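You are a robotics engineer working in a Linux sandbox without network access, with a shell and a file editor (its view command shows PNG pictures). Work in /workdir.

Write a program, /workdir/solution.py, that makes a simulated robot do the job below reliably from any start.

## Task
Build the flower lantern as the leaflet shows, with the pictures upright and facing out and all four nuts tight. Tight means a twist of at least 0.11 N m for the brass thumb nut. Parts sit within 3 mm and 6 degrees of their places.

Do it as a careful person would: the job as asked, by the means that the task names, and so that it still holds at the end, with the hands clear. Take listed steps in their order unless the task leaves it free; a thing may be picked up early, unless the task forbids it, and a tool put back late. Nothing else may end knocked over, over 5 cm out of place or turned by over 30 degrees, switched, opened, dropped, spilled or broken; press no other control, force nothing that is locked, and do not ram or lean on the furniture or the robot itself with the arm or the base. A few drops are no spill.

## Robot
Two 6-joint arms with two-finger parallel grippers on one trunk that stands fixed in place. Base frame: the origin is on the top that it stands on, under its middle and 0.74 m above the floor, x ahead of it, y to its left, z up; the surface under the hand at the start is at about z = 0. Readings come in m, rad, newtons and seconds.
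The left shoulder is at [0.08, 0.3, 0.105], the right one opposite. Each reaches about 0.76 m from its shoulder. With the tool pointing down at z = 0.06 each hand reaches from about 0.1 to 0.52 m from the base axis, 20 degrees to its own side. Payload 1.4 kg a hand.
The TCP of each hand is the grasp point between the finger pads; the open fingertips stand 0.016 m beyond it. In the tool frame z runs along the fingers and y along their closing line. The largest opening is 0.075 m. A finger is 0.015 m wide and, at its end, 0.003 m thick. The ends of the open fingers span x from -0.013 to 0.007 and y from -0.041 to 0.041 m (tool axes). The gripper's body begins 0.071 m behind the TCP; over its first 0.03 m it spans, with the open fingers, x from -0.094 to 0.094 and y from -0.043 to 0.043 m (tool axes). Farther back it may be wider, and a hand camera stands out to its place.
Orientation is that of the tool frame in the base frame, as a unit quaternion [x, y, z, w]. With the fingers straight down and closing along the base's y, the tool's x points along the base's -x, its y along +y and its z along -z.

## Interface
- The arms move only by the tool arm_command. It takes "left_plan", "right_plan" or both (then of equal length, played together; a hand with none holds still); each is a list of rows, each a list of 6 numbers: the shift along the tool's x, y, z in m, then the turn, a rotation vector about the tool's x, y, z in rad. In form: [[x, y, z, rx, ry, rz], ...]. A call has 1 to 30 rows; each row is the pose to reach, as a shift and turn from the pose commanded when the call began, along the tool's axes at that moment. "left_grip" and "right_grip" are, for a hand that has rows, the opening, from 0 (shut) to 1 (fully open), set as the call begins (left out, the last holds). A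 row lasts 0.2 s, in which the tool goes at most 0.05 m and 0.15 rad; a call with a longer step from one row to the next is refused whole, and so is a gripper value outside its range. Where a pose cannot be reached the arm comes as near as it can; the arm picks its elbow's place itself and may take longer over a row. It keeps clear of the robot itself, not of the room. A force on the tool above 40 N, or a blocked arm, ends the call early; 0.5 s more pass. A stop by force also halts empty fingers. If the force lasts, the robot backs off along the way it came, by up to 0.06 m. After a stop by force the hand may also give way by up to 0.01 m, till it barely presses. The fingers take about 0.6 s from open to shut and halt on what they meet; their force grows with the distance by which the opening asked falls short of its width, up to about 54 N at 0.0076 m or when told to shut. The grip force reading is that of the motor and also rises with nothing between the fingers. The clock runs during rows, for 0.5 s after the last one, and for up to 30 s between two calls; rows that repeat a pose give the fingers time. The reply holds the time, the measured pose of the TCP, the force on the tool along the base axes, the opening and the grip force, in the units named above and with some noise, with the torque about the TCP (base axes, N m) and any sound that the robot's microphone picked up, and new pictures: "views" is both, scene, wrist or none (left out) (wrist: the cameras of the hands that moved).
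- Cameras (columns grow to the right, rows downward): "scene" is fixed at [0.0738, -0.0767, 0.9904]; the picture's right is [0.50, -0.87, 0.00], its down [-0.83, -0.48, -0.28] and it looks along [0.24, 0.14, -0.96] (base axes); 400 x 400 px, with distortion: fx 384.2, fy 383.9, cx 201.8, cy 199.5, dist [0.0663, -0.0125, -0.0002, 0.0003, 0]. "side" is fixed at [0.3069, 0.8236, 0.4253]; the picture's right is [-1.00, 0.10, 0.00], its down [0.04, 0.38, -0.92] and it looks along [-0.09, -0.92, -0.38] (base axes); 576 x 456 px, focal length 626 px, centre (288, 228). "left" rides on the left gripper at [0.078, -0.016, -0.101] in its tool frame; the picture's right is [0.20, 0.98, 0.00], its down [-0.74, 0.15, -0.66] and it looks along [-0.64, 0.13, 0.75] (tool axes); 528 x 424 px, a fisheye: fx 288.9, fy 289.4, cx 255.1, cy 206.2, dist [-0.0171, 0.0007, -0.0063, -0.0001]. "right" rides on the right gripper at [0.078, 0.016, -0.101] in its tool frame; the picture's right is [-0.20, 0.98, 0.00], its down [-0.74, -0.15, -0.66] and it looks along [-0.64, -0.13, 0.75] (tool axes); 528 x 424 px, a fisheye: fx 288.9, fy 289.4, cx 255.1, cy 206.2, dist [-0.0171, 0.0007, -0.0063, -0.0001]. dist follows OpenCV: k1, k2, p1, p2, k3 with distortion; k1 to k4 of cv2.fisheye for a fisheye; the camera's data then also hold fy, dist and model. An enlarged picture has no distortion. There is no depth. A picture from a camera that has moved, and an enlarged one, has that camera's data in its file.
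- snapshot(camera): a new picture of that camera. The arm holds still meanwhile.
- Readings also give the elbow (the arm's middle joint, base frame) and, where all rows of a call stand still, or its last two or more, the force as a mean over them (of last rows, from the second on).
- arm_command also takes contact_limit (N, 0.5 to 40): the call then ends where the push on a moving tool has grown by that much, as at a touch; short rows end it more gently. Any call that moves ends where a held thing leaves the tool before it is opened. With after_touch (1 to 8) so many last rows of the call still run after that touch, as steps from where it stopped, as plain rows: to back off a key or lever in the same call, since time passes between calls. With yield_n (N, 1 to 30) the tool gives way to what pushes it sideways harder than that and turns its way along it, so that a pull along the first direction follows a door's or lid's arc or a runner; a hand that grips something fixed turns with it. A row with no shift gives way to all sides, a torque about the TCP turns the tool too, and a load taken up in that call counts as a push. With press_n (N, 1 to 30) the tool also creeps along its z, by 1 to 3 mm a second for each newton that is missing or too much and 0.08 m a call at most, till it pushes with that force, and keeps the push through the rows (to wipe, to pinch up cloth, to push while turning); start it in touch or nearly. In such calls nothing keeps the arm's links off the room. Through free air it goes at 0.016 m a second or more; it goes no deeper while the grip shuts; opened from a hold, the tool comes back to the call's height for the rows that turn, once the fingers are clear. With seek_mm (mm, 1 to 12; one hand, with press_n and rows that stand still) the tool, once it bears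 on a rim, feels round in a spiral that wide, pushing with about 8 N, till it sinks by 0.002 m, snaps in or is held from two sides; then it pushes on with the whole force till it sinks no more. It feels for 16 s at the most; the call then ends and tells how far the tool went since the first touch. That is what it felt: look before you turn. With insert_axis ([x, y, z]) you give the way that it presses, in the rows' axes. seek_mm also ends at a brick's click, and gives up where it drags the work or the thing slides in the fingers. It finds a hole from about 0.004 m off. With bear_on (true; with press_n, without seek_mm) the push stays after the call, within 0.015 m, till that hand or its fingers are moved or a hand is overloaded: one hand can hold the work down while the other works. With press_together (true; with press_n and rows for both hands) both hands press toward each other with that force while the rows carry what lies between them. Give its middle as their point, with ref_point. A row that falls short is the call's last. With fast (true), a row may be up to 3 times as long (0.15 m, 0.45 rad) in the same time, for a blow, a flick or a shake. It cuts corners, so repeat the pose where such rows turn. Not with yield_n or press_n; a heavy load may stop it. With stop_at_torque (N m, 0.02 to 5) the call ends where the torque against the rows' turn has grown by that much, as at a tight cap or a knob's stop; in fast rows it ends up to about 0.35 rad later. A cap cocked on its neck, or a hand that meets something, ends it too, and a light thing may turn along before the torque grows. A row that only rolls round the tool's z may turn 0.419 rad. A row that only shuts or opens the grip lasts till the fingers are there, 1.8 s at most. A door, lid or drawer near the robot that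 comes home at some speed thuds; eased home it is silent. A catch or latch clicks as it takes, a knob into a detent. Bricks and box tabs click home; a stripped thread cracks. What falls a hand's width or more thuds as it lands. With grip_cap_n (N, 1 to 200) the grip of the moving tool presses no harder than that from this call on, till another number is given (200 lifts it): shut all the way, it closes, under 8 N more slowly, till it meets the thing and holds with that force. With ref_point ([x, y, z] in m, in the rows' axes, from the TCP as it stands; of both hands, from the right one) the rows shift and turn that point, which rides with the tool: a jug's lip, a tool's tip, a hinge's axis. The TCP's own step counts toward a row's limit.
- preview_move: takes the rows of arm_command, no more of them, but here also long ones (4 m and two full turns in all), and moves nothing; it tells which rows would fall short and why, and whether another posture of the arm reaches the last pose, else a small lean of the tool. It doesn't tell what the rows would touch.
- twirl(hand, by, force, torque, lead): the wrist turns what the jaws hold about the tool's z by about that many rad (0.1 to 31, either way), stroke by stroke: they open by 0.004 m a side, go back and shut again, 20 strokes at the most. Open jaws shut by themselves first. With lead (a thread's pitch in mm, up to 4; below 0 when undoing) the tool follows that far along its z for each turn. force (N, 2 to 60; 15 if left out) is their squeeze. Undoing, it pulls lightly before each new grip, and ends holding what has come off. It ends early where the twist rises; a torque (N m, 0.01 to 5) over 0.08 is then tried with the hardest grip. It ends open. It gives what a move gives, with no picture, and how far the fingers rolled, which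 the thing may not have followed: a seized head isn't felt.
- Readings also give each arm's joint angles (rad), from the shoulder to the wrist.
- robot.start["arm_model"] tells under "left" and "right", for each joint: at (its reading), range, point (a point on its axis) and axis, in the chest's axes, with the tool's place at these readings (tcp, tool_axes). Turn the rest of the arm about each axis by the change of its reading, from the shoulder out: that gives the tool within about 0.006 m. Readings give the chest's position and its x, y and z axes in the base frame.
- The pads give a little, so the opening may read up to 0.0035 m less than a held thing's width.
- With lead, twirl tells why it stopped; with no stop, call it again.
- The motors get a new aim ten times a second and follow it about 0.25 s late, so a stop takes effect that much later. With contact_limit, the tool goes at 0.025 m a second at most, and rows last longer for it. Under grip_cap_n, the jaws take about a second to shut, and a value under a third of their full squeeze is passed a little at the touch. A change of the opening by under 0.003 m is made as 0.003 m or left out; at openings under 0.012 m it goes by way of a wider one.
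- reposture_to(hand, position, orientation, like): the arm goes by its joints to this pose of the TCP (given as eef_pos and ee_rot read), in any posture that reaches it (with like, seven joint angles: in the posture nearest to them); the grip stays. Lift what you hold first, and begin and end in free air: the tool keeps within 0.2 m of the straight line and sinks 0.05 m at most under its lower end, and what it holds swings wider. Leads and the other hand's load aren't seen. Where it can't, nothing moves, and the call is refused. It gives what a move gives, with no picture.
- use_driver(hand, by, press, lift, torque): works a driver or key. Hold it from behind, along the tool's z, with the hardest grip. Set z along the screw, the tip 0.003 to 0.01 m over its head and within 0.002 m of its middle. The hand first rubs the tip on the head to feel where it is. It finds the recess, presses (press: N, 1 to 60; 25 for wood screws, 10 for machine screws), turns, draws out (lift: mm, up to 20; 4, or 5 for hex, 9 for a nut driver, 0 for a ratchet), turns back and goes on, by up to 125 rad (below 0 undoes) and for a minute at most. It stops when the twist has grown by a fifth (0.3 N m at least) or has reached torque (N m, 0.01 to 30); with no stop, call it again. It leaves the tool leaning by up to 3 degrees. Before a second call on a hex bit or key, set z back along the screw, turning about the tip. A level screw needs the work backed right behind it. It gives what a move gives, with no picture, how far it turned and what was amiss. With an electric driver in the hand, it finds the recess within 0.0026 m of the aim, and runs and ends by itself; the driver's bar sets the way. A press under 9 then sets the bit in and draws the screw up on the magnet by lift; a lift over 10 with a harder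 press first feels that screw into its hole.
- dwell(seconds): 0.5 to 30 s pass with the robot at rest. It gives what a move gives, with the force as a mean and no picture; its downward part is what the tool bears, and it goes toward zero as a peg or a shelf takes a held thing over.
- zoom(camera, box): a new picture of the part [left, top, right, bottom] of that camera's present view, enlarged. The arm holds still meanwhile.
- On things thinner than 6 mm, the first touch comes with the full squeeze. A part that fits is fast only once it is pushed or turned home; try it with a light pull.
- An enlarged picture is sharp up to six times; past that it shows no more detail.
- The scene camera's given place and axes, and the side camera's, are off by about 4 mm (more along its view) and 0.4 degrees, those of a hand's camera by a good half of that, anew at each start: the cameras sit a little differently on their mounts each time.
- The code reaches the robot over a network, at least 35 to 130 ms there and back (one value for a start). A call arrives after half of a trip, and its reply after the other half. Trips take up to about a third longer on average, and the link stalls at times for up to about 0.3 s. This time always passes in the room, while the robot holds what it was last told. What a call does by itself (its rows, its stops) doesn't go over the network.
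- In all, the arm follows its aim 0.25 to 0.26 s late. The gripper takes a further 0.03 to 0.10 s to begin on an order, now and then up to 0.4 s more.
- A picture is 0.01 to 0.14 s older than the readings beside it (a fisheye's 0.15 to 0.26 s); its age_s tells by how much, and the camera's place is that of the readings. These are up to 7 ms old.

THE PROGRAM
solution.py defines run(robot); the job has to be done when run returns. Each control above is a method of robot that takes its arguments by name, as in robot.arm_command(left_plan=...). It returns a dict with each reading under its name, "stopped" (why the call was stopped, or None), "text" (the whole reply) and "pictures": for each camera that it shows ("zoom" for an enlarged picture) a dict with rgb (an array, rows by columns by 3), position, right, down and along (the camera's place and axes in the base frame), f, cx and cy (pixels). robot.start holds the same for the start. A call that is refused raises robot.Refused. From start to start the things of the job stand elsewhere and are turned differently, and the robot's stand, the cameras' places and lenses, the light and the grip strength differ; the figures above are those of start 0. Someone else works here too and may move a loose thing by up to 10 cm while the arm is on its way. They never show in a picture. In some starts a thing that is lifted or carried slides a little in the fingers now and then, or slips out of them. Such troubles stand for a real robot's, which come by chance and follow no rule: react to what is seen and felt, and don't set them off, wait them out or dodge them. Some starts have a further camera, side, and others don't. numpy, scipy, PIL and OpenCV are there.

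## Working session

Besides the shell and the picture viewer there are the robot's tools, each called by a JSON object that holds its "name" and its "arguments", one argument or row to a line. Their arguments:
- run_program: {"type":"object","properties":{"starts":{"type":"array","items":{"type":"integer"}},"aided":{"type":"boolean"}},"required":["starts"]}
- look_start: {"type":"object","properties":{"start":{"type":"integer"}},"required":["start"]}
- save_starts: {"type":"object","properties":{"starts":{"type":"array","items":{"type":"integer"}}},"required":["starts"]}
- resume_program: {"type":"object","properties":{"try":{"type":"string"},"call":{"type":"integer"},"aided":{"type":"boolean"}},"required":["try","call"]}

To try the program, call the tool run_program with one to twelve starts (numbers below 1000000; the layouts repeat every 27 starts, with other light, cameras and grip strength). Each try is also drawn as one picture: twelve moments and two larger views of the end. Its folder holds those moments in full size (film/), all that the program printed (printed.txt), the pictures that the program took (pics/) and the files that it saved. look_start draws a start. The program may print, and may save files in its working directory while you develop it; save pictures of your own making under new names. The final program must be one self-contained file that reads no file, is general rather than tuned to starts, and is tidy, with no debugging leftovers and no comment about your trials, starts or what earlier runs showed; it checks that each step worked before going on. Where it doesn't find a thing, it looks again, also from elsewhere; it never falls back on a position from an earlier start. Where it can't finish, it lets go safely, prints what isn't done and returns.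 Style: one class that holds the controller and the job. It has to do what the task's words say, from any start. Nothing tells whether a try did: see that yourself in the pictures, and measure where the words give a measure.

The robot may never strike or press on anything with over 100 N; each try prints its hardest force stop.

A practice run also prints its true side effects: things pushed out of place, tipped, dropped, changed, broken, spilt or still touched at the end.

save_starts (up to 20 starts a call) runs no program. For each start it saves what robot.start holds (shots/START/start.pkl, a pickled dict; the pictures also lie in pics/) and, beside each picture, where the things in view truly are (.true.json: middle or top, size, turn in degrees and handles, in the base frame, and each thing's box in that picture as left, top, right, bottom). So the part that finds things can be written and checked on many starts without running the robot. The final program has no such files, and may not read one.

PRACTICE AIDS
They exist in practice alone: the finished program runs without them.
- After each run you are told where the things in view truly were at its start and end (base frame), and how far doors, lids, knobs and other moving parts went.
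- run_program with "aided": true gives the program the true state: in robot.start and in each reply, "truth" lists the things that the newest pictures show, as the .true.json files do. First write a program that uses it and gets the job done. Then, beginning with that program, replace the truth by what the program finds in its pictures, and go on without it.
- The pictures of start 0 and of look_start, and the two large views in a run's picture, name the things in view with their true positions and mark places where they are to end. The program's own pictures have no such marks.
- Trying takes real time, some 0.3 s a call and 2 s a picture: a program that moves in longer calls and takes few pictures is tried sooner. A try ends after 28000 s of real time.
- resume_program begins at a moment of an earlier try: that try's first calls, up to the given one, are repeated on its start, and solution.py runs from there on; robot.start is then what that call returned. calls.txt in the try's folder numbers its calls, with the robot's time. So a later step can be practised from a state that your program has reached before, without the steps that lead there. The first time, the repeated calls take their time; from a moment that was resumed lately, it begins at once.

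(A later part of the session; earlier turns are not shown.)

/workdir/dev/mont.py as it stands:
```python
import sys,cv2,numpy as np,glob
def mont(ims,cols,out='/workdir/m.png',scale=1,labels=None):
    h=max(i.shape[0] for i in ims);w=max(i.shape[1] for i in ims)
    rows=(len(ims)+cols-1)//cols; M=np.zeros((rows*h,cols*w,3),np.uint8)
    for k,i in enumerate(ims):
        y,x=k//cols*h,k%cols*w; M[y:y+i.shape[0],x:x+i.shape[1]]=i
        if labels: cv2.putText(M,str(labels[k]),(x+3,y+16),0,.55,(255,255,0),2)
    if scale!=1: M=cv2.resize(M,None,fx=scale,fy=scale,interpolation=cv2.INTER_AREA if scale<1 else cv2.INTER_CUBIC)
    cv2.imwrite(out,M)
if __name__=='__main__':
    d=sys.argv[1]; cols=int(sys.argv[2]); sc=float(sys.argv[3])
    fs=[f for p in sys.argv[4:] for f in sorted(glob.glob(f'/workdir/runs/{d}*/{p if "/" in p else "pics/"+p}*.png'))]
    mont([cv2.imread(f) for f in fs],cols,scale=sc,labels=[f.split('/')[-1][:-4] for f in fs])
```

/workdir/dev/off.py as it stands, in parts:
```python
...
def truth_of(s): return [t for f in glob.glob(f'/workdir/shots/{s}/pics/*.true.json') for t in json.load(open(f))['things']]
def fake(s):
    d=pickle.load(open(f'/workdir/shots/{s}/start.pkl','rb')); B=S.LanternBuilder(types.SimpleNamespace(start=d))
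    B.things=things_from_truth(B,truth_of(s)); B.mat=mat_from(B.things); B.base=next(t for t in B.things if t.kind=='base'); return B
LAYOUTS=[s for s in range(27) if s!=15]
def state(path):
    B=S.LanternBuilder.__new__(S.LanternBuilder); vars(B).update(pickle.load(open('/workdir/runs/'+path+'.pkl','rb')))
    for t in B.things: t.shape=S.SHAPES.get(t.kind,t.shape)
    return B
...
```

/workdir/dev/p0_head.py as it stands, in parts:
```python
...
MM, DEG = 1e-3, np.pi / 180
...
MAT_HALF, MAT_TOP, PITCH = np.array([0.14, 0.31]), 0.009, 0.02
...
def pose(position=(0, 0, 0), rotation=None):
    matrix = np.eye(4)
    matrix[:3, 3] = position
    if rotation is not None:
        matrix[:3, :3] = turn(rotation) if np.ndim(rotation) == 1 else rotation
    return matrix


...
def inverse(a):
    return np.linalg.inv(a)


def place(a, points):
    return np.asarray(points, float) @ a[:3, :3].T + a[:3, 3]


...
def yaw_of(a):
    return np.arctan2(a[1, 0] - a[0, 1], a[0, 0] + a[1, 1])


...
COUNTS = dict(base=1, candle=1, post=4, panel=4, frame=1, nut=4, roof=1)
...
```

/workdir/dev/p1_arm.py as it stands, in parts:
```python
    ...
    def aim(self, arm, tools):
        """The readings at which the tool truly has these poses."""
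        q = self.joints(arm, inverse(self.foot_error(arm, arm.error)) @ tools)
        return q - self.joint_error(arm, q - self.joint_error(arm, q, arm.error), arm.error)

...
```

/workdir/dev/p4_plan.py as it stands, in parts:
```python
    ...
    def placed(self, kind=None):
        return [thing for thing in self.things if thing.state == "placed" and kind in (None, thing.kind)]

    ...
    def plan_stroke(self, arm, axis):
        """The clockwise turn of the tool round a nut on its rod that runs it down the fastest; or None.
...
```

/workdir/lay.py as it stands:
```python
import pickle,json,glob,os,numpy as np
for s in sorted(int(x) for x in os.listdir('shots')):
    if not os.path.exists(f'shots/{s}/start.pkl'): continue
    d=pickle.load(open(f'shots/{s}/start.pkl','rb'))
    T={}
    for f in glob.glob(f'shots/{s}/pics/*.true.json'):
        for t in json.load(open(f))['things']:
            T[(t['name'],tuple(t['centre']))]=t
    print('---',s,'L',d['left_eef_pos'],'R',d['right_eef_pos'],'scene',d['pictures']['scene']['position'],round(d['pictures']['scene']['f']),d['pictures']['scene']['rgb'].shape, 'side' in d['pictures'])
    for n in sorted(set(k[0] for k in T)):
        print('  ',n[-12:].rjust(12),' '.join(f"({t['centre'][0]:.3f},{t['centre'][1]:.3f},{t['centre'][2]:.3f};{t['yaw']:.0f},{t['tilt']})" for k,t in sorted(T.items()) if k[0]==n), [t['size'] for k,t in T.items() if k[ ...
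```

```bash
cd /workdir/dev && cat t26.py; cat truth.py; cat lay.py | head -30
```

```text
from off import *
import re
from scipy.optimize import minimize, differential_evolution
o=pickle.load(open('/workdir/runs/028_start128/preview.pkl','rb'))
o=[x for x in o if 'at its end' not in x[2]['text']]
arm=types.SimpleNamespace(side=-1.)
q=np.array([x[0] for x in o]); T=np.array([x[1] for x in o]); bad=np.array(['body' in x[2]['text'] for x in o])
short=np.array([float(m[1]) if (m:=re.search(r'short by ([\d.]+) m',x[2]['text'])) else 0 for x in o])
for lo in np.arange(1.6,3.0,0.1):
    s=(q[:,2]>lo)&(q[:,2]<=lo+.1); print(round(lo,1),s.sum(),bad[s].sum())
s=-1.
A=pose(FOOT*[1,s,1])@spin(2,-s*q[:,0])@pose(X*SHOULDER); Bp=A@spin(1,q[:,1])@pose(Z*UPPER)
a,b=A[:,:3,3],Bp[:,:3,3]; foot=np.tile([.06,-.3,0],(len(q),1))
def seg(p,a,b):
    t=np.clip(((p-a)*(b-a)).sum(-1)/((b-a)**2).sum(-1),0,1); return np.linalg.norm(p-a-t[:,None]*(b-a),axis=1)
pts=dict(cam=[.087,.018,-.112],boom=[.03,.008,-.118],tip=[0,0,0],f1=[-.02,.05,-.03],f2=[-.02,-.05,-.03],c1=[0,.05,-.07],c2=[0,-.05,-.07],c3=[-.085,.05,-.07],c4=[-.085,-.05,-.07],mot=[-.044,0,-.11],wr=[-.044,0,-.166])
D={}
for n,p in pts.items():
    w=T[:,:3,:3]@np.array(p)+T[:,:3,3]
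    D[n+'-col']=seg(w,foot,foot+Z*.105); D[n+'-up']=seg(w,a,b); D[n+'-sh']=np.linalg.norm(w-a,axis=1)
for n,d in D.items(): print(n,np.sort(d[~bad])[:4].round(3),int((d<d[~bad].min()).sum()))
M=np.array(list(D.values())).T; lim=M[~bad].min(0)
for extra in (0,.005,.01,.02):
    pred=(M<lim+extra).any(1); print(extra,'missed',(bad&~pred).sum(),short[bad&~pred],'false',(~bad&pred).sum())
print('-----')
def dist(p):
    w=T[:,:3,:3]@np.array(p)+T[:,:3,3]; return np.minimum(seg(w,foot,foot+Z*.105),seg(w,a,b))
def margin(x): return np.min([dist([.087,.018,-.112])-x[0],dist([x[1],0,x[2]])-x[3]],axis=0)
def loss(x):
    m=margin(x); return 6*np.maximum(m[bad]+.002,0).clip(0,.02).sum()+np.maximum(-m[~bad],0).sum()
r=differential_evolution(loss,[(.05,.12),(-.08,0.02),(-.2,0),(.08,.18)],seed=1,tol=1e-4); print(np.round(r.x*1e3))
for x in (r.x,[.08,-.03,-.07,.125],[.075,-.03,-.07,.12]):
    m=margin(x); print('missed',np.round(m[bad&(m>0)]*1e3),np.round(short[bad&(m>0)]*1e3),'false',(~bad&(m<0)).sum()); print(q[bad&(m>0)])

# ---- development only: things from the truth
def things_from_truth(B, truth):
    kinds = {'base': 'base', 'post': 'post', 'panel': 'panel', 'frame': 'frame', 'nut': 'nut', 'candle': 'candle', 'roof': 'roof'}
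    seen = {(t['name'], tuple(t['centre'])): t for t in truth}
    out = []
    for t in seen.values():
        kind = next((k for k in kinds if t['name'].endswith(k)), None)
        if kind is None: continue
        R = turn(Z * t['yaw'] * DEG)
        if kind == 'panel': R = R @ turn(-X * 3 * DEG)
        if kind == 'nut': R = R @ turn(X * t['tilt'] * DEG)
        at = pose(t['centre'], R) @ pose(-Z * t['size'][2] / 2)
        if kind != 'panel' and t['tilt'] == 0: at[2, 3] = round(t['foot_top_z'][0] / .009) * .009
        out.append(Record(kind=kind, pose=at, shape=SHAPES[kind], state='loose', twist=0.))
    for t in list(out):
        k = dict(panel='stand', post='peg').get(t.kind)
        if k: out.append(Record(kind=k, pose=pose([*t.pose[:2, 3], MAT_TOP], Z * yaw_of(t.pose)), shape=SHAPES[k], state='fixed'))
    out.append(Record(kind='rails', pose=mat_from(out) @ pose([.06, -.16, 0], Z * np.pi / 2), shape=SHAPES['rails'], state='fixed'))
    return out
def mat_from(things):
    P = np.array(sorted(t.pose[:3, 3].tolist() for t in things if t.kind == 'post'))
    yaw = np.arctan2(*(P[-1] - P[0])[1::-1])
    return pose([*P.mean(0)[:2], MAT_TOP], Z * yaw) @ pose(-Y * .125)cat: lay.py: No such file or directory
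```

```bash
cd /workdir/dev && cat > t31.py <<'E'
from off import *
for s in LAYOUTS:
    B=fake(s); tr=truth_of(s); seen={(t['name'],tuple(t['centre'])):t for t in tr}
    out=[]
    for t in seen.values():
        if not any(t['name'].endswith(k) for k in COUNTS):
            c=place(inverse(B.mat),t['centre']); out.append(f"{t['name'][:12]} {np.round(c[:2]*1e3).astype(int)} {np.round(np.array(t['size'])*1e3).astype(int)} y{t['yaw']-yaw_of(B.mat)/DEG:.0f}")
    off=[f"{t.kind}{np.round(place(inverse(B.mat),t.pose[:3,3])[:2]*1e3).astype(int)}" for t in B.things if t.kind in COUNTS and (abs(place(inverse(B.mat),t.pose[:3,3])[:2])>MAT_HALF-.005).any()]
    print(s,np.round(B.mat[:2,3]*1e3).astype(int),' | '.join(out),'OFF',' '.join(off))
E
python3 t31.py | cut -c1-260
```

```text
0 [315 100]  OFF roof[-228 -168]
1 [ 365 -250]  OFF roof[-208 -309] nut[-211 -182]
2 [365  50]  OFF nut[ -57 -339]
3 [315 100]  OFF roof[-216 -182]
4 [334 108]  OFF nut[-180 -211]
5 [315 100]  OFF nut[-245 -214]
6 [360  96]  OFF 
7 [314  97]  OFF nut[-238 -184]
8 [ 365 -246]  OFF roof[-103 -325]
9 [ 369 -244]  OFF roof[ -95 -332]
10 [ 365 -250]  OFF nut[-172 -284]
11 [ 367 -151]  OFF 
12 [318 113]  OFF nut[-184 -226]
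13 [ 365 -250]  OFF roof[-103 -336] nut[-218 -176]
14 [ 375 -250]  OFF nut[-182 -244]
16 [ 371 -342]  OFF roof[-131 -326] nut[-214 -224]
17 [315 100]  OFF roof[-217 -192]
18 [365 100]  OFF roof[-209 -202] nut[ -84 -342]
19 [365 100]  OFF roof[ -56 -326]
20 [365 100]  OFF roof[-158 -182] nut[ -78 -347]
21 [ 365 -250]  OFF nut[-224 -213]
22 [ 365 -150]  OFF nut[ -70 -335]
23 [ 372 -252]  OFF roof[-139 -262] nut[-177 -191]
24 [ 382 -149]  OFF roof[-135 -273] nut[-216 -212]
25 [315 100]  OFF roof[-174 -168] nut[-137 -244]
26 [ 365 -250]  OFF roof[-108 -356] nut[-176 -236]
```

```bash
cd /workdir/runs; awk '$0 ~ /^\[(98[7-9]|99[0-9]|1[0-2][0-9][0-9]) /' 027_start130/log.txt | grep -vE "grid|HELD|lag|REL |GRIPPED|fit (base|post|panel|nut)|TEXT" | sed -n '1,130p' | cut -c1-150; ls 027_start130/*.pkl | tr '\n' ' '
```

```text
[987 1430s 2737r]    fit frame placed [ 0.63 -0.85  0.11]mm [-0.03 -0.01 -0.47]deg share 0.92 99
[997 1439s 2748r]    not settled
[1000 1440s 2751r]    fit frame placed [-0.57  0.06  0.04]mm [-0.02 -0.    0.19]deg share 0.92 95
[1013 1450s 2766r]    fit frame placed [-0.14  0.35  0.03]mm [-0.02  0.    0.07]deg share 0.91 95
[1018 1454s 2774r]    fit frame placed [-0.29 -0.03 -0.06]mm [ 0.    0.01  0.21]deg share 0.9 21
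[1021 1456s 2778r]    fit frame placed [ 0.11  0.15 -0.11]mm [-0.    0.01  0.02]deg share 0.89 18
[1021 1456s 2778r]    nut True [-0.14  0.19  5.2 ]mm 
[1021 1456s 2778r]    SEATED nut [-0.14  0.19  5.2 ]mm [ 0.17  0.48 -0.17]deg
[1021 1456s 2778r] STATE saved {'arm_command': 2240, 'snapshot': 2, 'zoom': 320} cpu 158
[1023 1456s 2781r]    fit frame placed [ 0.02  0.03 -0.11]mm [ 0.    0.01  0.  ]deg share 0.89 18
[1023 1456s 2781r]    nut True [-0.04  0.16  5.2 ]mm 
[1025 1469s 2808r] TROUBLE a nut has left the fingers advance:1779 fasten:1760 screw:1560
[1027 1471s 2814r] STATE saved {'arm_command': 2273, 'snapshot': 2, 'zoom': 322} cpu 158
[1030 1474s 2817r]    fit frame placed [ 4.98  1.1  -0.02]mm [ 0.01  0.01 -7.15]deg share 0.36 97
[1030 1474s 2817r]    fit frame placed [11.45 -5.24  0.03]mm [-0.01  0.   -7.27]deg share 0.61 121
[1030 1474s 2817r]    nut True [-0.11  0.1   5.25]mm 
[1032 1480s 2828r] TROUBLE a nut has left the fingers advance:1779 fasten:1760 screw:1560
[1034 1483s 2833r] STATE saved {'arm_command': 2291, 'snapshot': 2, 'zoom': 323} cpu 159
[1037 1485s 2839r]    fit frame placed [10.1   0.1  -0.01]mm [-0.01  0.01  0.07]deg share 0.85 91
[1037 1485s 2839r]    nut True [-0.02  0.03  5.14]mm 
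[1039 1492s 2849r] TROUBLE a nut has left the fingers advance:1779 fasten:1760 screw:1560
[1041 1494s 2852r] STATE saved {'arm_command': 2307, 'snapshot': 2, 'zoom': 325} cpu 159
[1044 1497s 2855r]    fit frame placed [ 1.9   0.19  0.64]mm [ 0.04 -0.09 -1.81]deg share 0.93 83
[1044 1497s 2856r]    nut True [-0.13  0.19  5.04]mm 
[1046 1503s 2866r] TROUBLE a nut has left the fingers advance:1779 fasten:1760 screw:1560
[1048 1506s 2871r] STATE saved {'arm_command': 2324, 'snapshot': 2, 'zoom': 326} cpu 160
[1051 1509s 2875r]    fit frame placed [ 1.59  0.15  0.2 ]mm [ 0.02 -0.03 -0.14]deg share 0.92 86
[1051 1509s 2875r]    nut True [-0.11  0.09  4.87]mm 
[1059 1526s 2905r]    fit frame placed [ 0.07 -0.21 -0.01]mm [ 0.    0.   -0.11]deg share 0.85 13
[1059 1526s 2905r]    nut True [-0.41 -0.05  4.5 ]mm 
[1067 1540s 2935r]    fit frame placed [ 0.56  0.34  0.07]mm [ 0.01 -0.01 -0.04]deg share 0.92 11
[1067 1540s 2935r]    nut True [-0.3   0.04  3.62]mm 
[1075 1555s 2964r]    fit frame placed [-0.13  0.37  0.01]mm [ 0.01  0.01  0.25]deg share 1.0 12
[1075 1555s 2964r]    nut True [-0.31  0.16  3.09]mm 
[1083 1569s 2993r]    fit frame placed [ 0.66  0.52  0.15]mm [ 0.01 -0.03 -0.23]deg share 0.75 9
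[1083 1569s 2993r]    nut True [-0.28  0.07  2.44]mm 
[1091 1584s 3024r]    fit frame placed [-0.08 -0.43 -0.09]mm [-0.    0.02 -0.2 ]deg share 0.93 14
[1091 1584s 3024r]    nut True [-0.28  0.19  1.83]mm 
[1099 1599s 3054r]    fit frame placed [-0.07 -0.4  -0.09]mm [-0.    0.02 -0.26]deg share 0.93 14
[1099 1599s 3055r]    nut True [-0.3  -0.01  1.22]mm 
[1107 1614s 3084r]    fit frame placed [ 0.32  0.31  0.04]mm [ 0.01 -0.    0.06]deg share 1.0 13
[1107 1614s 3084r]    nut True [-0.23 -0.06  0.52]mm 
[1115 1629s 3115r]    fit frame placed [ 0.04  0.6   0.07]mm [ 0.01 -0.01 -0.01]deg share 0.92 12
[1115 1629s 3115r]    nut True [-0.31  0.2   0.39]mm 
[1135 1656s 3190r]    TWIST 0.229 [  0.     2.36   3.59  11.72  12.41  17.64  19.83  19.44  20.34  21.93  22.93]
[1136 1657s 3191r] STATE saved {'arm_command': 2629, 'snapshot': 2, 'zoom': 334} cpu 163
[1136 1657s 3191r] == INSTALL roof right at [ 242.1  -396.68   10.63] lean 15 cost 0.8
[1139 1660s 3197r]    fit roof loose [-2.88 -3.72  0.07]mm [-0.   -0.   -0.78]deg share 0.44 209
[1139 1660s 3197r]    fit roof loose [-1.62 -3.36 -0.65]mm [ 3.62 -0.65 -0.54]deg share 0.66 210
[1139 1660s 3197r]    fit roof loose [-2.27 -2.88 -1.25]mm [ 3.77 -0.07 -6.26]deg share 0.28 203
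[1139 1660s 3197r]    fit roof loose [-3.8   3.92  0.65]mm [ 8.52 -0.25  8.9 ]deg share 0.34 185
[1139 1660s 3197r] RELOCATED True roof[ 240 -400   10]t1 T[  1.1 -12.    0.5] tilt 1.2/0
[1148 1672s 3220r] STOPPED arm_command stopped in row 3 (right hand): the force on the tool passed its limit at 40 N (the readings are from after the 
[1153 1678s 3225r] TROUBLE the roof is not in the fingers advance:1794 install:1501 take:1326 check_hold:1264
[1155 1681s 3228r] STATE saved {'arm_command': 2662, 'snapshot': 2, 'zoom': 336} cpu 164
[1159 1684s 3232r] explored right 1
[1162 1687s 3236r] explored right 2
[1162 1687s 3237r]    fit roof lost [-1.88  1.43  0.01]mm [ 0.   -0.    2.71]deg share 0.44 255
[1162 1687s 3237r]    fit roof lost [ 3.62 -0.15  3.98]mm [ -2.38 -11.92   4.81]deg share 0.57 263
[1162 1687s 3237r]    fit roof lost [ 2.32  1.03  5.46]mm [  0.75 -12.18 -23.69]deg share 0.61 263
[1162 1687s 3237r] FOUND roof[ 216 -413    5]t12 T[  3.1 -14.3  -1.5] tilt 12.1/11
[1162 1687s 3237r] SURVEYED lost: []
[1162 1687s 3237r] STATE saved {'arm_command': 2666, 'snapshot': 2, 'zoom': 339} cpu 167
[1162 1687s 3237r] == INSTALL roof right at [ 216.32 -412.97    5.46] lean 15 cost 0.8
[1165 1690s 3241r]    fit roof loose [ 0.84 -0.21 -0.1 ]mm [ 0.01  0.02 -1.35]deg share 0.63 189
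[1165 1690s 3241r]    fit roof loose [-0.62  1.17  1.81]mm [ 1.48  1.36 -0.59]deg share 0.75 204
[1165 1690s 3241r]    fit roof loose [-2.45 -4.06  1.88]mm [-5.75  3.84 -6.06]deg share 0.26 213
[1165 1690s 3241r]    fit roof loose [-0.46  0.27 -0.26]mm [-4.47  3.91 27.91]deg share 0.56 183
[1165 1690s 3241r] RELOCATED True roof[ 216 -412    7]t11 T[  2.9 -13.7   0.4] tilt 10.6/11
[1175 1703s 3250r]    not settled
[1181 1714s 3257r]    not settled
[1182 1716s 3259r] TROUBLE the roof is not in the fingers advance:1794 install:1501 take:1326 check_hold:1264
[1184 1719s 3261r] STATE saved {'arm_command': 2687, 'snapshot': 2, 'zoom': 341} cpu 168
[1188 1721s 3265r] explored right 1
[1191 1724s 3269r] explored right 2
[1191 1724s 3270r]    fit roof lost [ 6.4   1.11  5.74]mm [ -2.83 -11.73   5.24]deg share 0.68 258
[1191 1724s 3270r]    fit roof lost [ 6.26  1.24  5.49]mm [  0.23 -11.38 -24.2 ]deg share 0.7 254
[1191 1724s 3270r] FOUND roof[ 216 -413    5]t11 T[  3.3 -14.   -1.4] tilt 11.3/11
[1191 1724s 3270r] SURVEYED lost: []
[1191 1724s 3270r] STATE saved {'arm_command': 2690, 'snapshot': 2, 'zoom': 343} cpu 170
[1191 1724s 3270r] == INSTALL roof right at [ 216.26 -412.76    5.49] lean 15 cost 0.8
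[1194 1727s 3274r]    fit roof loose [ 0.49 -0.44  0.03]mm [ 0.   -0.   -1.02]deg share 0.62 197
[1194 1727s 3274r]    fit roof loose [-0.33  0.33  0.93]mm [ 2.11 -0.25  0.17]deg share 0.75 195
[1194 1727s 3274r]    fit roof loose [ 0.18 -0.23 -0.39]mm [ 1.76  0.66 -6.91]deg share 0.28 186
[1194 1727s 3274r]    fit roof loose [-2.27  2.96  0.22]mm [  1.39   3.36  14.86]deg share 0.27 163
[1194 1727s 3274r] RELOCATED True roof[ 216 -412    6]t11 T[  2.9 -14.4  -0.5] tilt 11.3/11
[1204 1742s 3284r]    not settled
[1210 1754s 3293r]    not settled
[1211 1756s 3294r] TROUBLE the roof is not in the fingers advance:1794 install:1501 take:1326 check_hold:1264
[1213 1758s 3296r] STATE saved {'arm_command': 2714, 'snapshot': 2, 'zoom': 345} cpu 171
[1217 1761s 3300r] explored right 1
[1220 1763s 3304r] explored right 2
[1223 1768s 3312r] explored right 3
[1226 1772s 3322r] explored right 4
[1226 1772s 3323r]    fit roof lost [-0.    0.15  0.01]mm [ 0.   -0.   -0.37]deg share 0.44 175
[1226 1772s 3323r]    fit roof lost [ 4.73  0.54  4.62]mm [ -1.57 -10.74   5.78]deg share 0.62 165
[1227 1777s 3331r] STOPPED arm_command stopped in row 10 (right hand): the force on the tool passed its limit at 50 N (the readings are from after the
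[1227 1777s 3331r] TROUBLE the right hand was stopped on its way survey:1740 explore:1024 scan:992 travel:652
[1228 1779s 3335r] STATE saved {'arm_command': 2739, 'snapshot': 2, 'zoom': 351} cpu 177
[1232 1782s 3339r] anchor by edges right True [17.04  5.99 -0.08]
[1232 1782s 3340r] explored right 1
[1235 1786s 3344r] anchor by edges right True [ 6.54 -2.55 -0.64]
[1235 1786s 3344r] explored right 2
[1238 1791s 3350r] explored right 3
[1241 1796s 3355r] anchor by edges right True [10.88 -9.13  0.29]
[1241 1796s 3356r] explored right 4
[1241 1796s 3356r]    fit roof lost [ 6.39 -2.03 -2.58]mm [  0.5  -10.48  -3.84]deg share 0.47 396
[1241 1796s 3357r] FOUND roof[ 272 -412    6]t10 T[  7.7 -37.1   0.6] tilt 10.5/10
[1241 1796s 3357r] SURVEYED lost: []
[1241 1796s 3357r] STATE saved {'arm_command': 2750, 'snapshot': 2, 'zoom': 356} cpu 183
[1241 1796s 3357r] == INSTALL roof right at [ 272.39 -412.03    6.42] lean 20 cost 0.9
[1244 1800s 3361r] anchor by edges right True [11.45 -9.42  0.29]
[1244 1800s 3361r]    fit roof loose [-0.27  0.04 -0.03]mm [-0.    0.01  0.04]deg share 0.59 262
[1244 1800s 3361r]    fit roof loose [-0.03  0.47  0.27]mm [-0.96  0.6  -0.22]deg share 0.62 260
[1244 1800s 3361r]    fit roof loose [ 1.34  0.47 -0.99]mm [-0.04 -0.79 -3.32]deg share 0.28 261
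[1244 1800s 3361r]    fit roof loose [-0.34  2.83 -1.07]mm [-0.58  1.35 26.94]deg share 0.24 262
[1244 1800s 3361r] RELOCATED True roof[ 272 -412    7]t10 T[  7.8 -36.3   0.9] tilt 9.9/10
[1254 1810s 3368r]    not settled
[1260 1816s 3373r]    not settled
[1263 1817s 3377r] anchor by edges right True [  7.81 -10.02  -0.37]
[1263 1817s 3377r]    fit roof loose [-0.46 -0.57  0.1 ]mm [-0.49  0.63  0.49]deg share 0.34 177
[1263 1817s 3377r] TOOK roof opening 0.0169 [-1.18  0.   -5.45]mm [-0.    0.24 -0.  ]deg
[1267 1823s 3388r]    fit frame placed [-2.08  1.37 -0.24]mm [-0.    0.06 -0.96]deg share 0.14 150
[1267 1823s 3388r]    fit frame placed [ 7.16  1.2   0.01]mm [ 0.   -0.   -3.98]deg share 0.34 137
[1267 1823s 3388r] TROUBLE the lantern is not where it was advance:1794 install:1505 insert:1478 sight:1418 view_lantern:1256
[1268 1825s 3390r] STATE saved {'arm_command': 2775, 'snapshot': 2, 'zoom': 361} cpu 186
[1272 1828s 3397r] explored right 1
[1275 1832s 3403r] explored right 2
[1278 1835s 3409r] explored right 3
[1281 1839s 3417r] explored right 4
027_start130/state1021.pkl 027_start130/state1027.pkl 027_start130/state1034.pkl 027_start130/state1041.pkl 027_start130/state1048.pkl 027_start130/state112.pkl 027_start130/state1136.pkl 027_start130/state1155.pkl 027_start130/state1162.pkl 027_start130/state1184.pkl 027_start130/state1191.pkl 027_start130/state1213.pkl 027_start130/state1228.pkl 027_start130/state1241.pkl 027_start130/state1268.pkl 027_start130/state1299.pkl 027_start130/state1300.pkl 027_start130/state1331.pkl 027_start130/state1332.pkl 027_start130/state1363.pkl 027_start130/state1379.pkl 027_start130/state1401.pkl 027_start130/state1408.pkl 027_start130/state1417.pkl 027_start130/state1424.pkl 027_start130/state1446.pkl 027_start130/state145.pkl 027_start130/state1453.pkl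 027_start130/state1475.pkl 027_start130/state187.pkl 027_start130/state221.pkl 027_start130/state255.pkl 027_start130/state260.pkl 027_start130/state267.pkl 027_start130/state271.pkl 027_start130/state278.pkl 027_start130/state282.pkl 027_start130/state292.pkl 027_start130/state296.pkl 027_start130/state303.pkl 027_start130/state307.pkl 027_start130/state314.pkl 027_start130/state318.pkl 027_start130/state325.pkl 027_start130/state329.pkl 027_start130/state336.pkl 027_start130/state340.pkl 027_start130/state347.pkl 027_start130/state351.pkl 027_start130/state358.pkl 027_start130/state399.pkl 027_start130/state413.pkl 027_start130/state448.pkl 027_start130/state486.pkl 027_start130/state513.pkl 027_start130/state53.pkl 027_start130/state536.pkl 027_start130/state578.pkl 027_start130/state585.pkl 027_start130/state592.pkl 027_start130/state617.pkl 027_start130/state641.pkl 027_start130/state663.pkl 027_start130/state696.pkl 027_start130/state778.pkl 027_start130/state79.pkl 027_start130/state859.pkl 027_start130/state866.pkl 027_start130/state889.pkl 027_start130/state921.pkl 027_start130/state972.pkl 
```

```bash
cd /workdir/dev && cat t29.py; cat x11.py; cat > t32.py <<'E'
from off import *
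for st in (1021,1027,1034,1041,1048):
    B=state(f'027_start130/state{st}'); arm=B.arms['right']; nut=[n for n in B.placed('nut') if n.twist<.1][0]
    rod=B.base.pose@nut.seat; s=B.plan_stroke(arm,rod[:3,3]+Z*.005); q=B.aim(arm,s.tools)
    print(st,rod[:3,3]*1e3,'angle',s.angle/DEG,'lean',np.arccos(-s.tools[0][2,2])/DEG,'q now',arm.q)
    print(q)
E
python3 t32.py; grep -nE "^ *10(2[2-9]|3[0-9]) " ../runs/027_start130/calls.txt
```

```text
from off import *
for st in ('027_start130/state1021','027_start130/state536','027_start130/state696','027_start116/state'+sys.argv[1]):
    B=state(st); nut=[n for n in B.placed('nut') if n.twist<.1][0]; arm=B.working
    axis=(B.base.pose@nut.seat)[:3,3]+Z*NUT_START
    s=B.plan_stroke(arm,axis); print(st,arm.name,axis,'pace',s.pace,s.angle/DEG,'lean',np.arccos(-s.tools[0][2,2])/DEG); print(B.aim(arm,s.tools)); print('q now',arm.q, 'bias',arm.bias*1e3)
def run(robot):
    B = begin(robot); B.mat = pose([.365, .1, MAT_TOP])
    for arm in B.arms.values():
        B.rise(arm); B.follow(arm, [PARKED])
    arm = B.arms['right']
    B.follow(arm, [np.array([0.0, 0.3, 1.1, 1.2, 1.57, 0.0])])
    for r in (0.33, 0.40, 0.43, 0.445, 0.46, 0.475, 0.49):
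        axis = np.array([.06 + r, -.3, 0.14]); s = B.plan_stroke(arm, axis)
        if not s: log(r, 'none'); continue
        rows = s.tools; log('r', r, 'angle', s.angle / DEG, 'lean', np.arccos(-rows[0][2, 2]) / DEG, 'q0', B.aim(arm, rows[0]), 'q1', B.aim(arm, rows[-1]))
        B.follow(arm, [B.aim(arm, rows[len(rows) // 2])])
        t = SPY.time; B.glide(arm, *rows[:len(rows) // 2][::-1], width=.03); log('  glide', round(SPY.time - t, 1), (B.joints(arm, arm.command) - arm.q) * 1e3)
        steps = inverse(arm.command) @ rows[1:]
        log('  ', robot.preview_move(right_plan=np.c_[steps[:, :3, 3], Rotation.from_matrix(steps[:, :3, :3]).as_rotvec()].tolist())['text'][:200])
        for k in range(2):
            for way, w in ((rows[1:], .0145), (rows[-2::-1], .03)):
                t = SPY.time; B.swing(arm, way, w); log('  swing', len(way), round(SPY.time - t, 1), (B.joints(arm, arm.command) - arm.q) * 1e3, arm.opening, [l for l in SPY.last['text'].split('\n') if l.startswith('right') and not l.startswith('right_')])
1021 [ 469.86 -126.44  134.78] angle 120.00000000000001 lean 18.000000000000007 q now [0.45 0.52 0.99 1.24 1.65 0.32]
[[ 0.41  0.65  0.76  1.5   1.27 -1.03]
 [ 0.42  0.6   0.86  1.39  1.32 -0.76]
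 [ 0.42  0.56  0.93  1.3   1.4  -0.45]
 [ 0.43  0.54  0.97  1.25  1.51 -0.1 ]
 [ 0.45  0.54  0.96  1.26  1.62  0.24]
 [ 0.46  0.56  0.92  1.31  1.71  0.54]
 [ 0.46  0.61  0.85  1.4   1.79  0.85]
 [ 0.47  0.65  0.77  1.49  1.83  1.08]]
1027 [ 469.87 -126.41  134.78] angle 120.00000000000001 lean 18.000000000000007 q now [0.51 0.79 0.48 1.38 1.98 1.11]
[[ 0.41  0.65  0.76  1.5   1.27 -1.03]
 [ 0.42  0.6   0.86  1.39  1.32 -0.76]
 [ 0.43  0.56  0.93  1.3   1.4  -0.45]
 [ 0.44  0.54  0.97  1.25  1.51 -0.1 ]
 [ 0.45  0.54  0.96  1.26  1.62  0.24]
 [ 0.46  0.56  0.92  1.31  1.71  0.54]
 [ 0.47  0.61  0.84  1.4   1.79  0.85]
 [ 0.47  0.65  0.77  1.49  1.83  1.08]]
1034 [ 481.94 -139.67  134.93] angle 110.0 lean 18.000000000000007 q now [0.46 0.8  0.51 1.38 1.95 1.01]
[[ 0.38  0.67  0.73  1.49  1.29 -0.94]
 [ 0.38  0.61  0.84  1.37  1.36 -0.63]
 [ 0.39  0.58  0.9   1.29  1.45 -0.28]
 [ 0.4   0.57  0.92  1.27  1.57  0.07]
 [ 0.41  0.58  0.89  1.3   1.67  0.41]
 [ 0.42  0.63  0.81  1.39  1.77  0.76]
 [ 0.43  0.67  0.73  1.48  1.82  0.98]]
1041 [ 491.97 -139.67  134.9 ] angle 100.0 lean 18.000000000000007 q now [0.45 0.81 0.52 1.38 1.94 0.92]
[[ 0.37  0.72  0.64  1.5   1.31 -0.85]
 [ 0.38  0.67  0.74  1.4   1.37 -0.58]
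 [ 0.38  0.63  0.81  1.32  1.45 -0.28]
 [ 0.4   0.62  0.83  1.3   1.57  0.06]
 [ 0.41  0.64  0.8   1.34  1.67  0.41]
 [ 0.41  0.68  0.72  1.42  1.76  0.71]
 [ 0.42  0.72  0.65  1.49  1.8   0.89]]
1048 [ 493.85 -141.48  135.65] angle 94.99999999999999 lean 18.000000000000007 q now [0.44 0.64 0.83 1.27 1.94 0.89]
[[ 0.37  0.72  0.64  1.49  1.31 -0.81]
 [ 0.37  0.68  0.72  1.41  1.37 -0.58]
 [ 0.38  0.64  0.8   1.33  1.47 -0.24]
 [ 0.39  0.63  0.81  1.31  1.57  0.06]
 [ 0.4   0.64  0.79  1.34  1.66  0.36]
 [ 0.41  0.68  0.71  1.42  1.75  0.67]
 [ 0.41  0.72  0.65  1.49  1.79  0.85]]
1022:1022 1457.2 s zoom
1023:1023 1457.3 s zoom
1024:1024 1461.8 s arm_command
1025:1025 1468.8 s arm_command
1026:1026 1469.9 s arm_command
1027:1027 1471.3 s arm_command
1028:1028 1473.8 s arm_command
1029:1029 1474.1 s zoom
1030:1030 1474.2 s zoom
1031:1031 1478.0 s arm_command
1032:1032 1480.2 s arm_command
1033:1033 1481.3 s arm_command
1034:1034 1482.7 s arm_command
1035:1035 1485.4 s arm_command
1036:1036 1485.7 s zoom
1037:1037 1485.8 s zoom
1038:1038 1489.3 s arm_command
1039:1039 1491.5 s arm_command
```

```bash
cd /workdir/dev && cut -c1-170 ../runs/029*/log.txt | head -70; cat > t33.py <<'E'
from off import *
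B=fake(0); arm=B.arms['right']
for r in np.arange(.16,.52,.02):
    s=B.plan_stroke(arm,np.array([.06+r,-.3,.14]))
    if s: print(round(r,2),round(s.angle/DEG),round(s.pace,3),len(s.tools),'lean',round(np.arccos(-s.tools[0][2,2])/DEG),B.aim(arm,s.tools[0]),B.aim(arm,s.tools[-1]))
E
python3 t33.py
```

```text
[5 13s 10r] r 0.33 angle 220.0 lean 3.0000000000000444 q0 [ 0.1   0.2   1.46  1.5   1.52 -1.82] q1 [-0.1   0.2   1.46  1.5   1.62  1.82]
[7 20s 16r]   glide 4.8 [ 0.78 -2.78 -0.84  2.34  4.18  1.72]
[7 20s 17r]    right hand would fall short: row 8, 9, 10 (row 8: joint 4, 6 at its end (1 is at the shoulder); short by 0.001 m and 2.897 rad; another posture of the arm 
[8 23s 19r]   swing 10 3.4 [-1.06 -5.06  0.84  5.72 -2.51  1.05] 0.0146 ["right joints allow a turn about the tool's z of: [0.175, -0.873]"]
[9 26s 22r]   swing 10 3.2 [ 2.64 -8.84 11.9  -3.8  -3.53  1.48] 0.0297 ["right joints allow a turn about the tool's z of: [0.698, -0.175]"]
[10 29s 24r]   swing 10 3.2 [-0.21 -7.5   4.61  4.78  0.27  6.36] 0.0146 ["right joints allow a turn about the tool's z of: [0.175, -0.873]"]
[11 32s 27r]   swing 10 3.2 [ 2.   -6.01  7.96  2.77 -0.2  -0.41] 0.0297 ["right joints allow a turn about the tool's z of: [0.698, -0.175]"]
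[11 32s 27r] r 0.4 angle 135.0 lean 18.000000000000007 q0 [-0.03  0.49  1.05  1.49  1.28 -1.19] q1 [ 0.03  0.49  1.05  1.49  1.86  1.19]
[13 41s 34r]   glide 4.0 [-2.65  8.9  -7.9   5.19 -7.28 -3.11]
[13 41s 34r]    every row is in reach
[14 43s 36r]   swing 7 2.5 [ 4.41  2.51  1.1  -2.1   6.4   5.18] 0.0146 ["right joints allow a turn about the tool's z of: [0.698, -0.349]"]
[15 45s 37r]   swing 7 2.3 [ 0.74 -0.25  5.3  -8.3  -1.17 -2.13] 0.0297 ["right joints allow a turn about the tool's z of: [0.349, -0.698]"]
[16 48s 39r]   swing 7 2.4 [ 1.72 -0.23  5.93 -9.86  6.8  -0.06] 0.0146 ["right joints allow a turn about the tool's z of: [0.698, -0.349]"]
[17 50s 41r]   swing 7 2.4 [ -4.13  10.28 -11.25   6.5   -5.48  -2.44] 0.0297 ["right joints allow a turn about the tool's z of: [0.349, -0.698]"]
[17 50s 41r] r 0.43 angle 110.0 lean 18.000000000000007 q0 [-0.03  0.61  0.85  1.5   1.31 -0.96] q1 [ 0.03  0.61  0.85  1.5   1.83  0.96]
[19 56s 45r]   glide 2.9 [ -0.44  11.48 -11.53   5.86  -5.67  -5.02]
[19 56s 46r]    every row is in reach
[20 58s 47r]   swing 6 2.3 [ 5.34 -0.47  2.39 -5.65  4.83  2.58] 0.0146 ["right joints allow a turn about the tool's z of: [1.047, -0.175]"]
[21 60s 49r]   swing 6 2.1 [ 0.38  9.26 -9.64  0.56 -4.12 -3.44] 0.0297 ["right joints allow a turn about the tool's z of: [0.349, -1.047]"]
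[22 62s 51r]   swing 6 2.2 [ 3.38  7.59 -6.98  0.62  4.83  7.58] 0.0146 ["right joints allow a turn about the tool's z of: [1.047, -0.175]"]
[23 65s 52r]   swing 6 2.2 [-1.51  1.44  2.98 -2.23 -3.18 -2.95] 0.0297 ["right joints allow a turn about the tool's z of: [0.175, -1.047]"]
[23 65s 52r] r 0.445 angle 105.0 lean 21.0 q0 [-0.04  0.65  0.8   1.48  1.27 -0.93] q1 [ 0.04  0.65  0.8   1.48  1.87  0.93]
[25 70s 57r]   glide 3.0 [ -4.55   8.67 -12.14   8.43  -2.54  -1.98]
[25 70s 57r]    every row is in reach
[26 72s 59r]   swing 6 2.2 [ 3.81  9.78 -7.38  7.86  2.83  5.65] 0.0146 ["right joints allow a turn about the tool's z of: [1.047, -0.349]"]
[27 74s 61r]   swing 6 2.2 [-0.61  3.91  6.34 -6.77 -4.98 -1.27] 0.0297 ["right joints allow a turn about the tool's z of: [0.349, -1.047]"]
[28 77s 63r]   swing 6 2.1 [  1.98  12.48 -16.37   9.86   4.56   3.88] 0.0146 ["right joints allow a turn about the tool's z of: [1.047, -0.349]"]
[29 79s 65r]   swing 6 2.3 [-3.07  1.85  5.75 -7.07 -2.89 -3.51] 0.0297 ["right joints allow a turn about the tool's z of: [0.349, -1.047]"]
[29 79s 65r] r 0.46 angle 90.0 lean 21.0 q0 [-0.04  0.72  0.68  1.49  1.31 -0.79] q1 [ 0.04  0.72  0.68  1.49  1.84  0.79]
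[31 84s 68r]   glide 2.4 [  2.01  12.3  -12.42   2.15  -2.53   1.17]
[31 84s 68r]    every row is in reach
[32 86s 70r]   swing 6 2.2 [ 4.9   3.52  4.25  2.11  6.59  7.63] 0.0146 ["right joints allow a turn about the tool's z of: [1.222, -0.175]"]
[33 89s 72r]   swing 6 2.8 [-2.38 -0.83  1.12 -1.89 -3.03  0.69] 0.0297 ["right joints allow a turn about the tool's z of: [0.175, -1.222]"]
[34 91s 74r]   swing 6 2.3 [ 2.66  7.87 -0.46  4.87  2.69  6.24] 0.0146 ["right joints allow a turn about the tool's z of: [1.222, -0.175]"]
[35 93s 75r]   swing 6 2.2 [-3.19  7.72  5.46  0.56 -6.22 -5.54] 0.0297 ["right joints allow a turn about the tool's z of: [0.175, -1.222]"]
[35 93s 75r] r 0.475 angle 75.0 lean 24.00000000000002 q0 [-0.04  0.71  0.7   1.4   1.31 -0.65] q1 [ 0.04  0.71  0.7   1.4   1.84  0.65]
[37 98s 79r]   glide 2.3 [-2.65  4.36  3.68 -5.18 -5.44 -0.9 ]
[37 98s 79r]    every row is in reach
[38 100s 81r]   swing 6 2.3 [ 2.97  5.55  1.07 -2.97  6.23  4.53] 0.0146 ["right joints allow a turn about the tool's z of: [1.396, -2.793]"]
[39 102s 82r]   swing 6 2.2 [ -2.4   15.28 -23.88  13.53  -5.01  -1.87] 0.0297 ["right joints allow a turn about the tool's z of: [2.793, -1.396]"]
[40 104s 85r]   swing 6 2.2 [ 5.61  9.98 -6.21  3.39  3.74  6.13] 0.0146 ["right joints allow a turn about the tool's z of: [1.396, -2.793]"]
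[41 107s 86r]   swing 6 2.2 [-2.88 13.99 -9.62  2.11 -9.44 -4.41] 0.0297 ["right joints allow a turn about the tool's z of: [2.793, -1.396]"]
[41 107s 86r] r 0.49 angle 70.0 lean 29.99999999999999 q0 [-0.07  0.65  0.84  1.23  1.25 -0.61] q1 [ 0.07  0.65  0.84  1.23  1.89  0.61]
[43 111s 90r]   glide 2.0 [ -4.48  14.67 -24.01  14.24  -9.15  -8.76]
[43 111s 90r]    every row is in reach
[44 113s 91r]   swing 6 2.4 [  5.11  12.38 -18.41   7.73   6.22   8.14] 0.0146 ["right joints allow a turn about the tool's z of: [1.396, -2.793]"]
[45 115s 93r]   swing 6 2.2 [ -4.04  11.5  -13.6    6.58  -9.42  -8.91] 0.0297 ["right joints allow a turn about the tool's z of: [2.793, -1.396]"]
[46 117s 95r]   swing 6 2.1 [ 3.66  6.47 -7.71  2.52  5.63  6.75] 0.0146 ["right joints allow a turn about the tool's z of: [1.396, -2.793]"]
[47 120s 96r]   swing 6 2.2 [  2.5   14.32 -22.68   8.52  -0.18   0.9 ] 0.0297 ["right joints allow a turn about the tool's z of: [2.793, -1.396]"]
0.16 135 0.206 7 lean 6 [ 0.13 -0.39  1.98  1.5   1.48 -1.04] [-0.13 -0.39  1.98  1.5   1.66  1.04]
0.18 160 0.226 8 lean 3 [ 0.18 -0.31  1.93  1.5   1.52 -1.22] [-0.18 -0.31  1.93  1.5   1.62  1.22]
0.2 210 0.251 10 lean 0 [ 0.22 -0.29  1.93  1.5   1.57 -1.62] [-0.22 -0.29  1.93  1.5   1.57  1.62]
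0.22 240 0.263 11 lean 0 [ 0.19 -0.26  1.91  1.49  1.57 -1.91] [-0.19 -0.26  1.91  1.49  1.57  1.91]
0.24 240 0.262 11 lean 0 [ 0.17 -0.18  1.85  1.47  1.57 -1.93] [-0.17 -0.18  1.85  1.47  1.57  1.93]
0.26 240 0.261 12 lean 0 [ 0.15 -0.11  1.79  1.46  1.57 -1.94] [-0.15 -0.11  1.79  1.46  1.57  1.94]
0.28 240 0.26 12 lean 0 [ 0.14 -0.03  1.72  1.46  1.57 -1.95] [-0.14 -0.03  1.72  1.46  1.57  1.95]
0.3 240 0.259 12 lean 0 [ 0.13  0.04  1.64  1.46  1.57 -1.96] [-0.13  0.04  1.64  1.46  1.57  1.96]
0.32 240 0.256 12 lean 3 [ 0.1   0.14  1.53  1.5   1.52 -2.  ] [-0.1   0.14  1.53  1.5   1.62  2.  ]
0.34 170 0.222 9 lean 6 [ 0.07  0.28  1.34  1.5   1.47 -1.41] [-0.07  0.28  1.34  1.5   1.67  1.41]
0.36 155 0.209 8 lean 12 [ 0.01  0.35  1.24  1.5   1.37 -1.33] [-0.01  0.35  1.24  1.5   1.77  1.33]
0.38 145 0.201 8 lean 15 [-0.01  0.42  1.14  1.5   1.32 -1.27] [0.01 0.42 1.14 1.5  1.82 1.27]
0.4 135 0.192 8 lean 18 [-0.03  0.49  1.05  1.49  1.28 -1.19] [0.03 0.49 1.05 1.49 1.86 1.19]
0.42 120 0.18 7 lean 18 [-0.03  0.57  0.92  1.5   1.3  -1.06] [0.03 0.57 0.92 1.5  1.85 1.06]
0.44 110 0.158 8 lean 21 [-0.04  0.63  0.83  1.48  1.26 -0.97] [0.04 0.63 0.83 1.48 1.88 0.97]
0.46 90 0.138 7 lean 21 [-0.04  0.72  0.68  1.49  1.31 -0.79] [0.04 0.72 0.68 1.49 1.84 0.79]
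0.48 75 0.114 7 lean 27 [-0.06  0.67  0.79  1.32  1.27 -0.66] [0.06 0.67 0.79 1.32 1.87 0.66]
0.5 65 0.099 7 lean 33 [-0.07  0.62  0.9   1.14  1.24 -0.56] [0.07 0.62 0.9  1.14 1.9  0.56]
```

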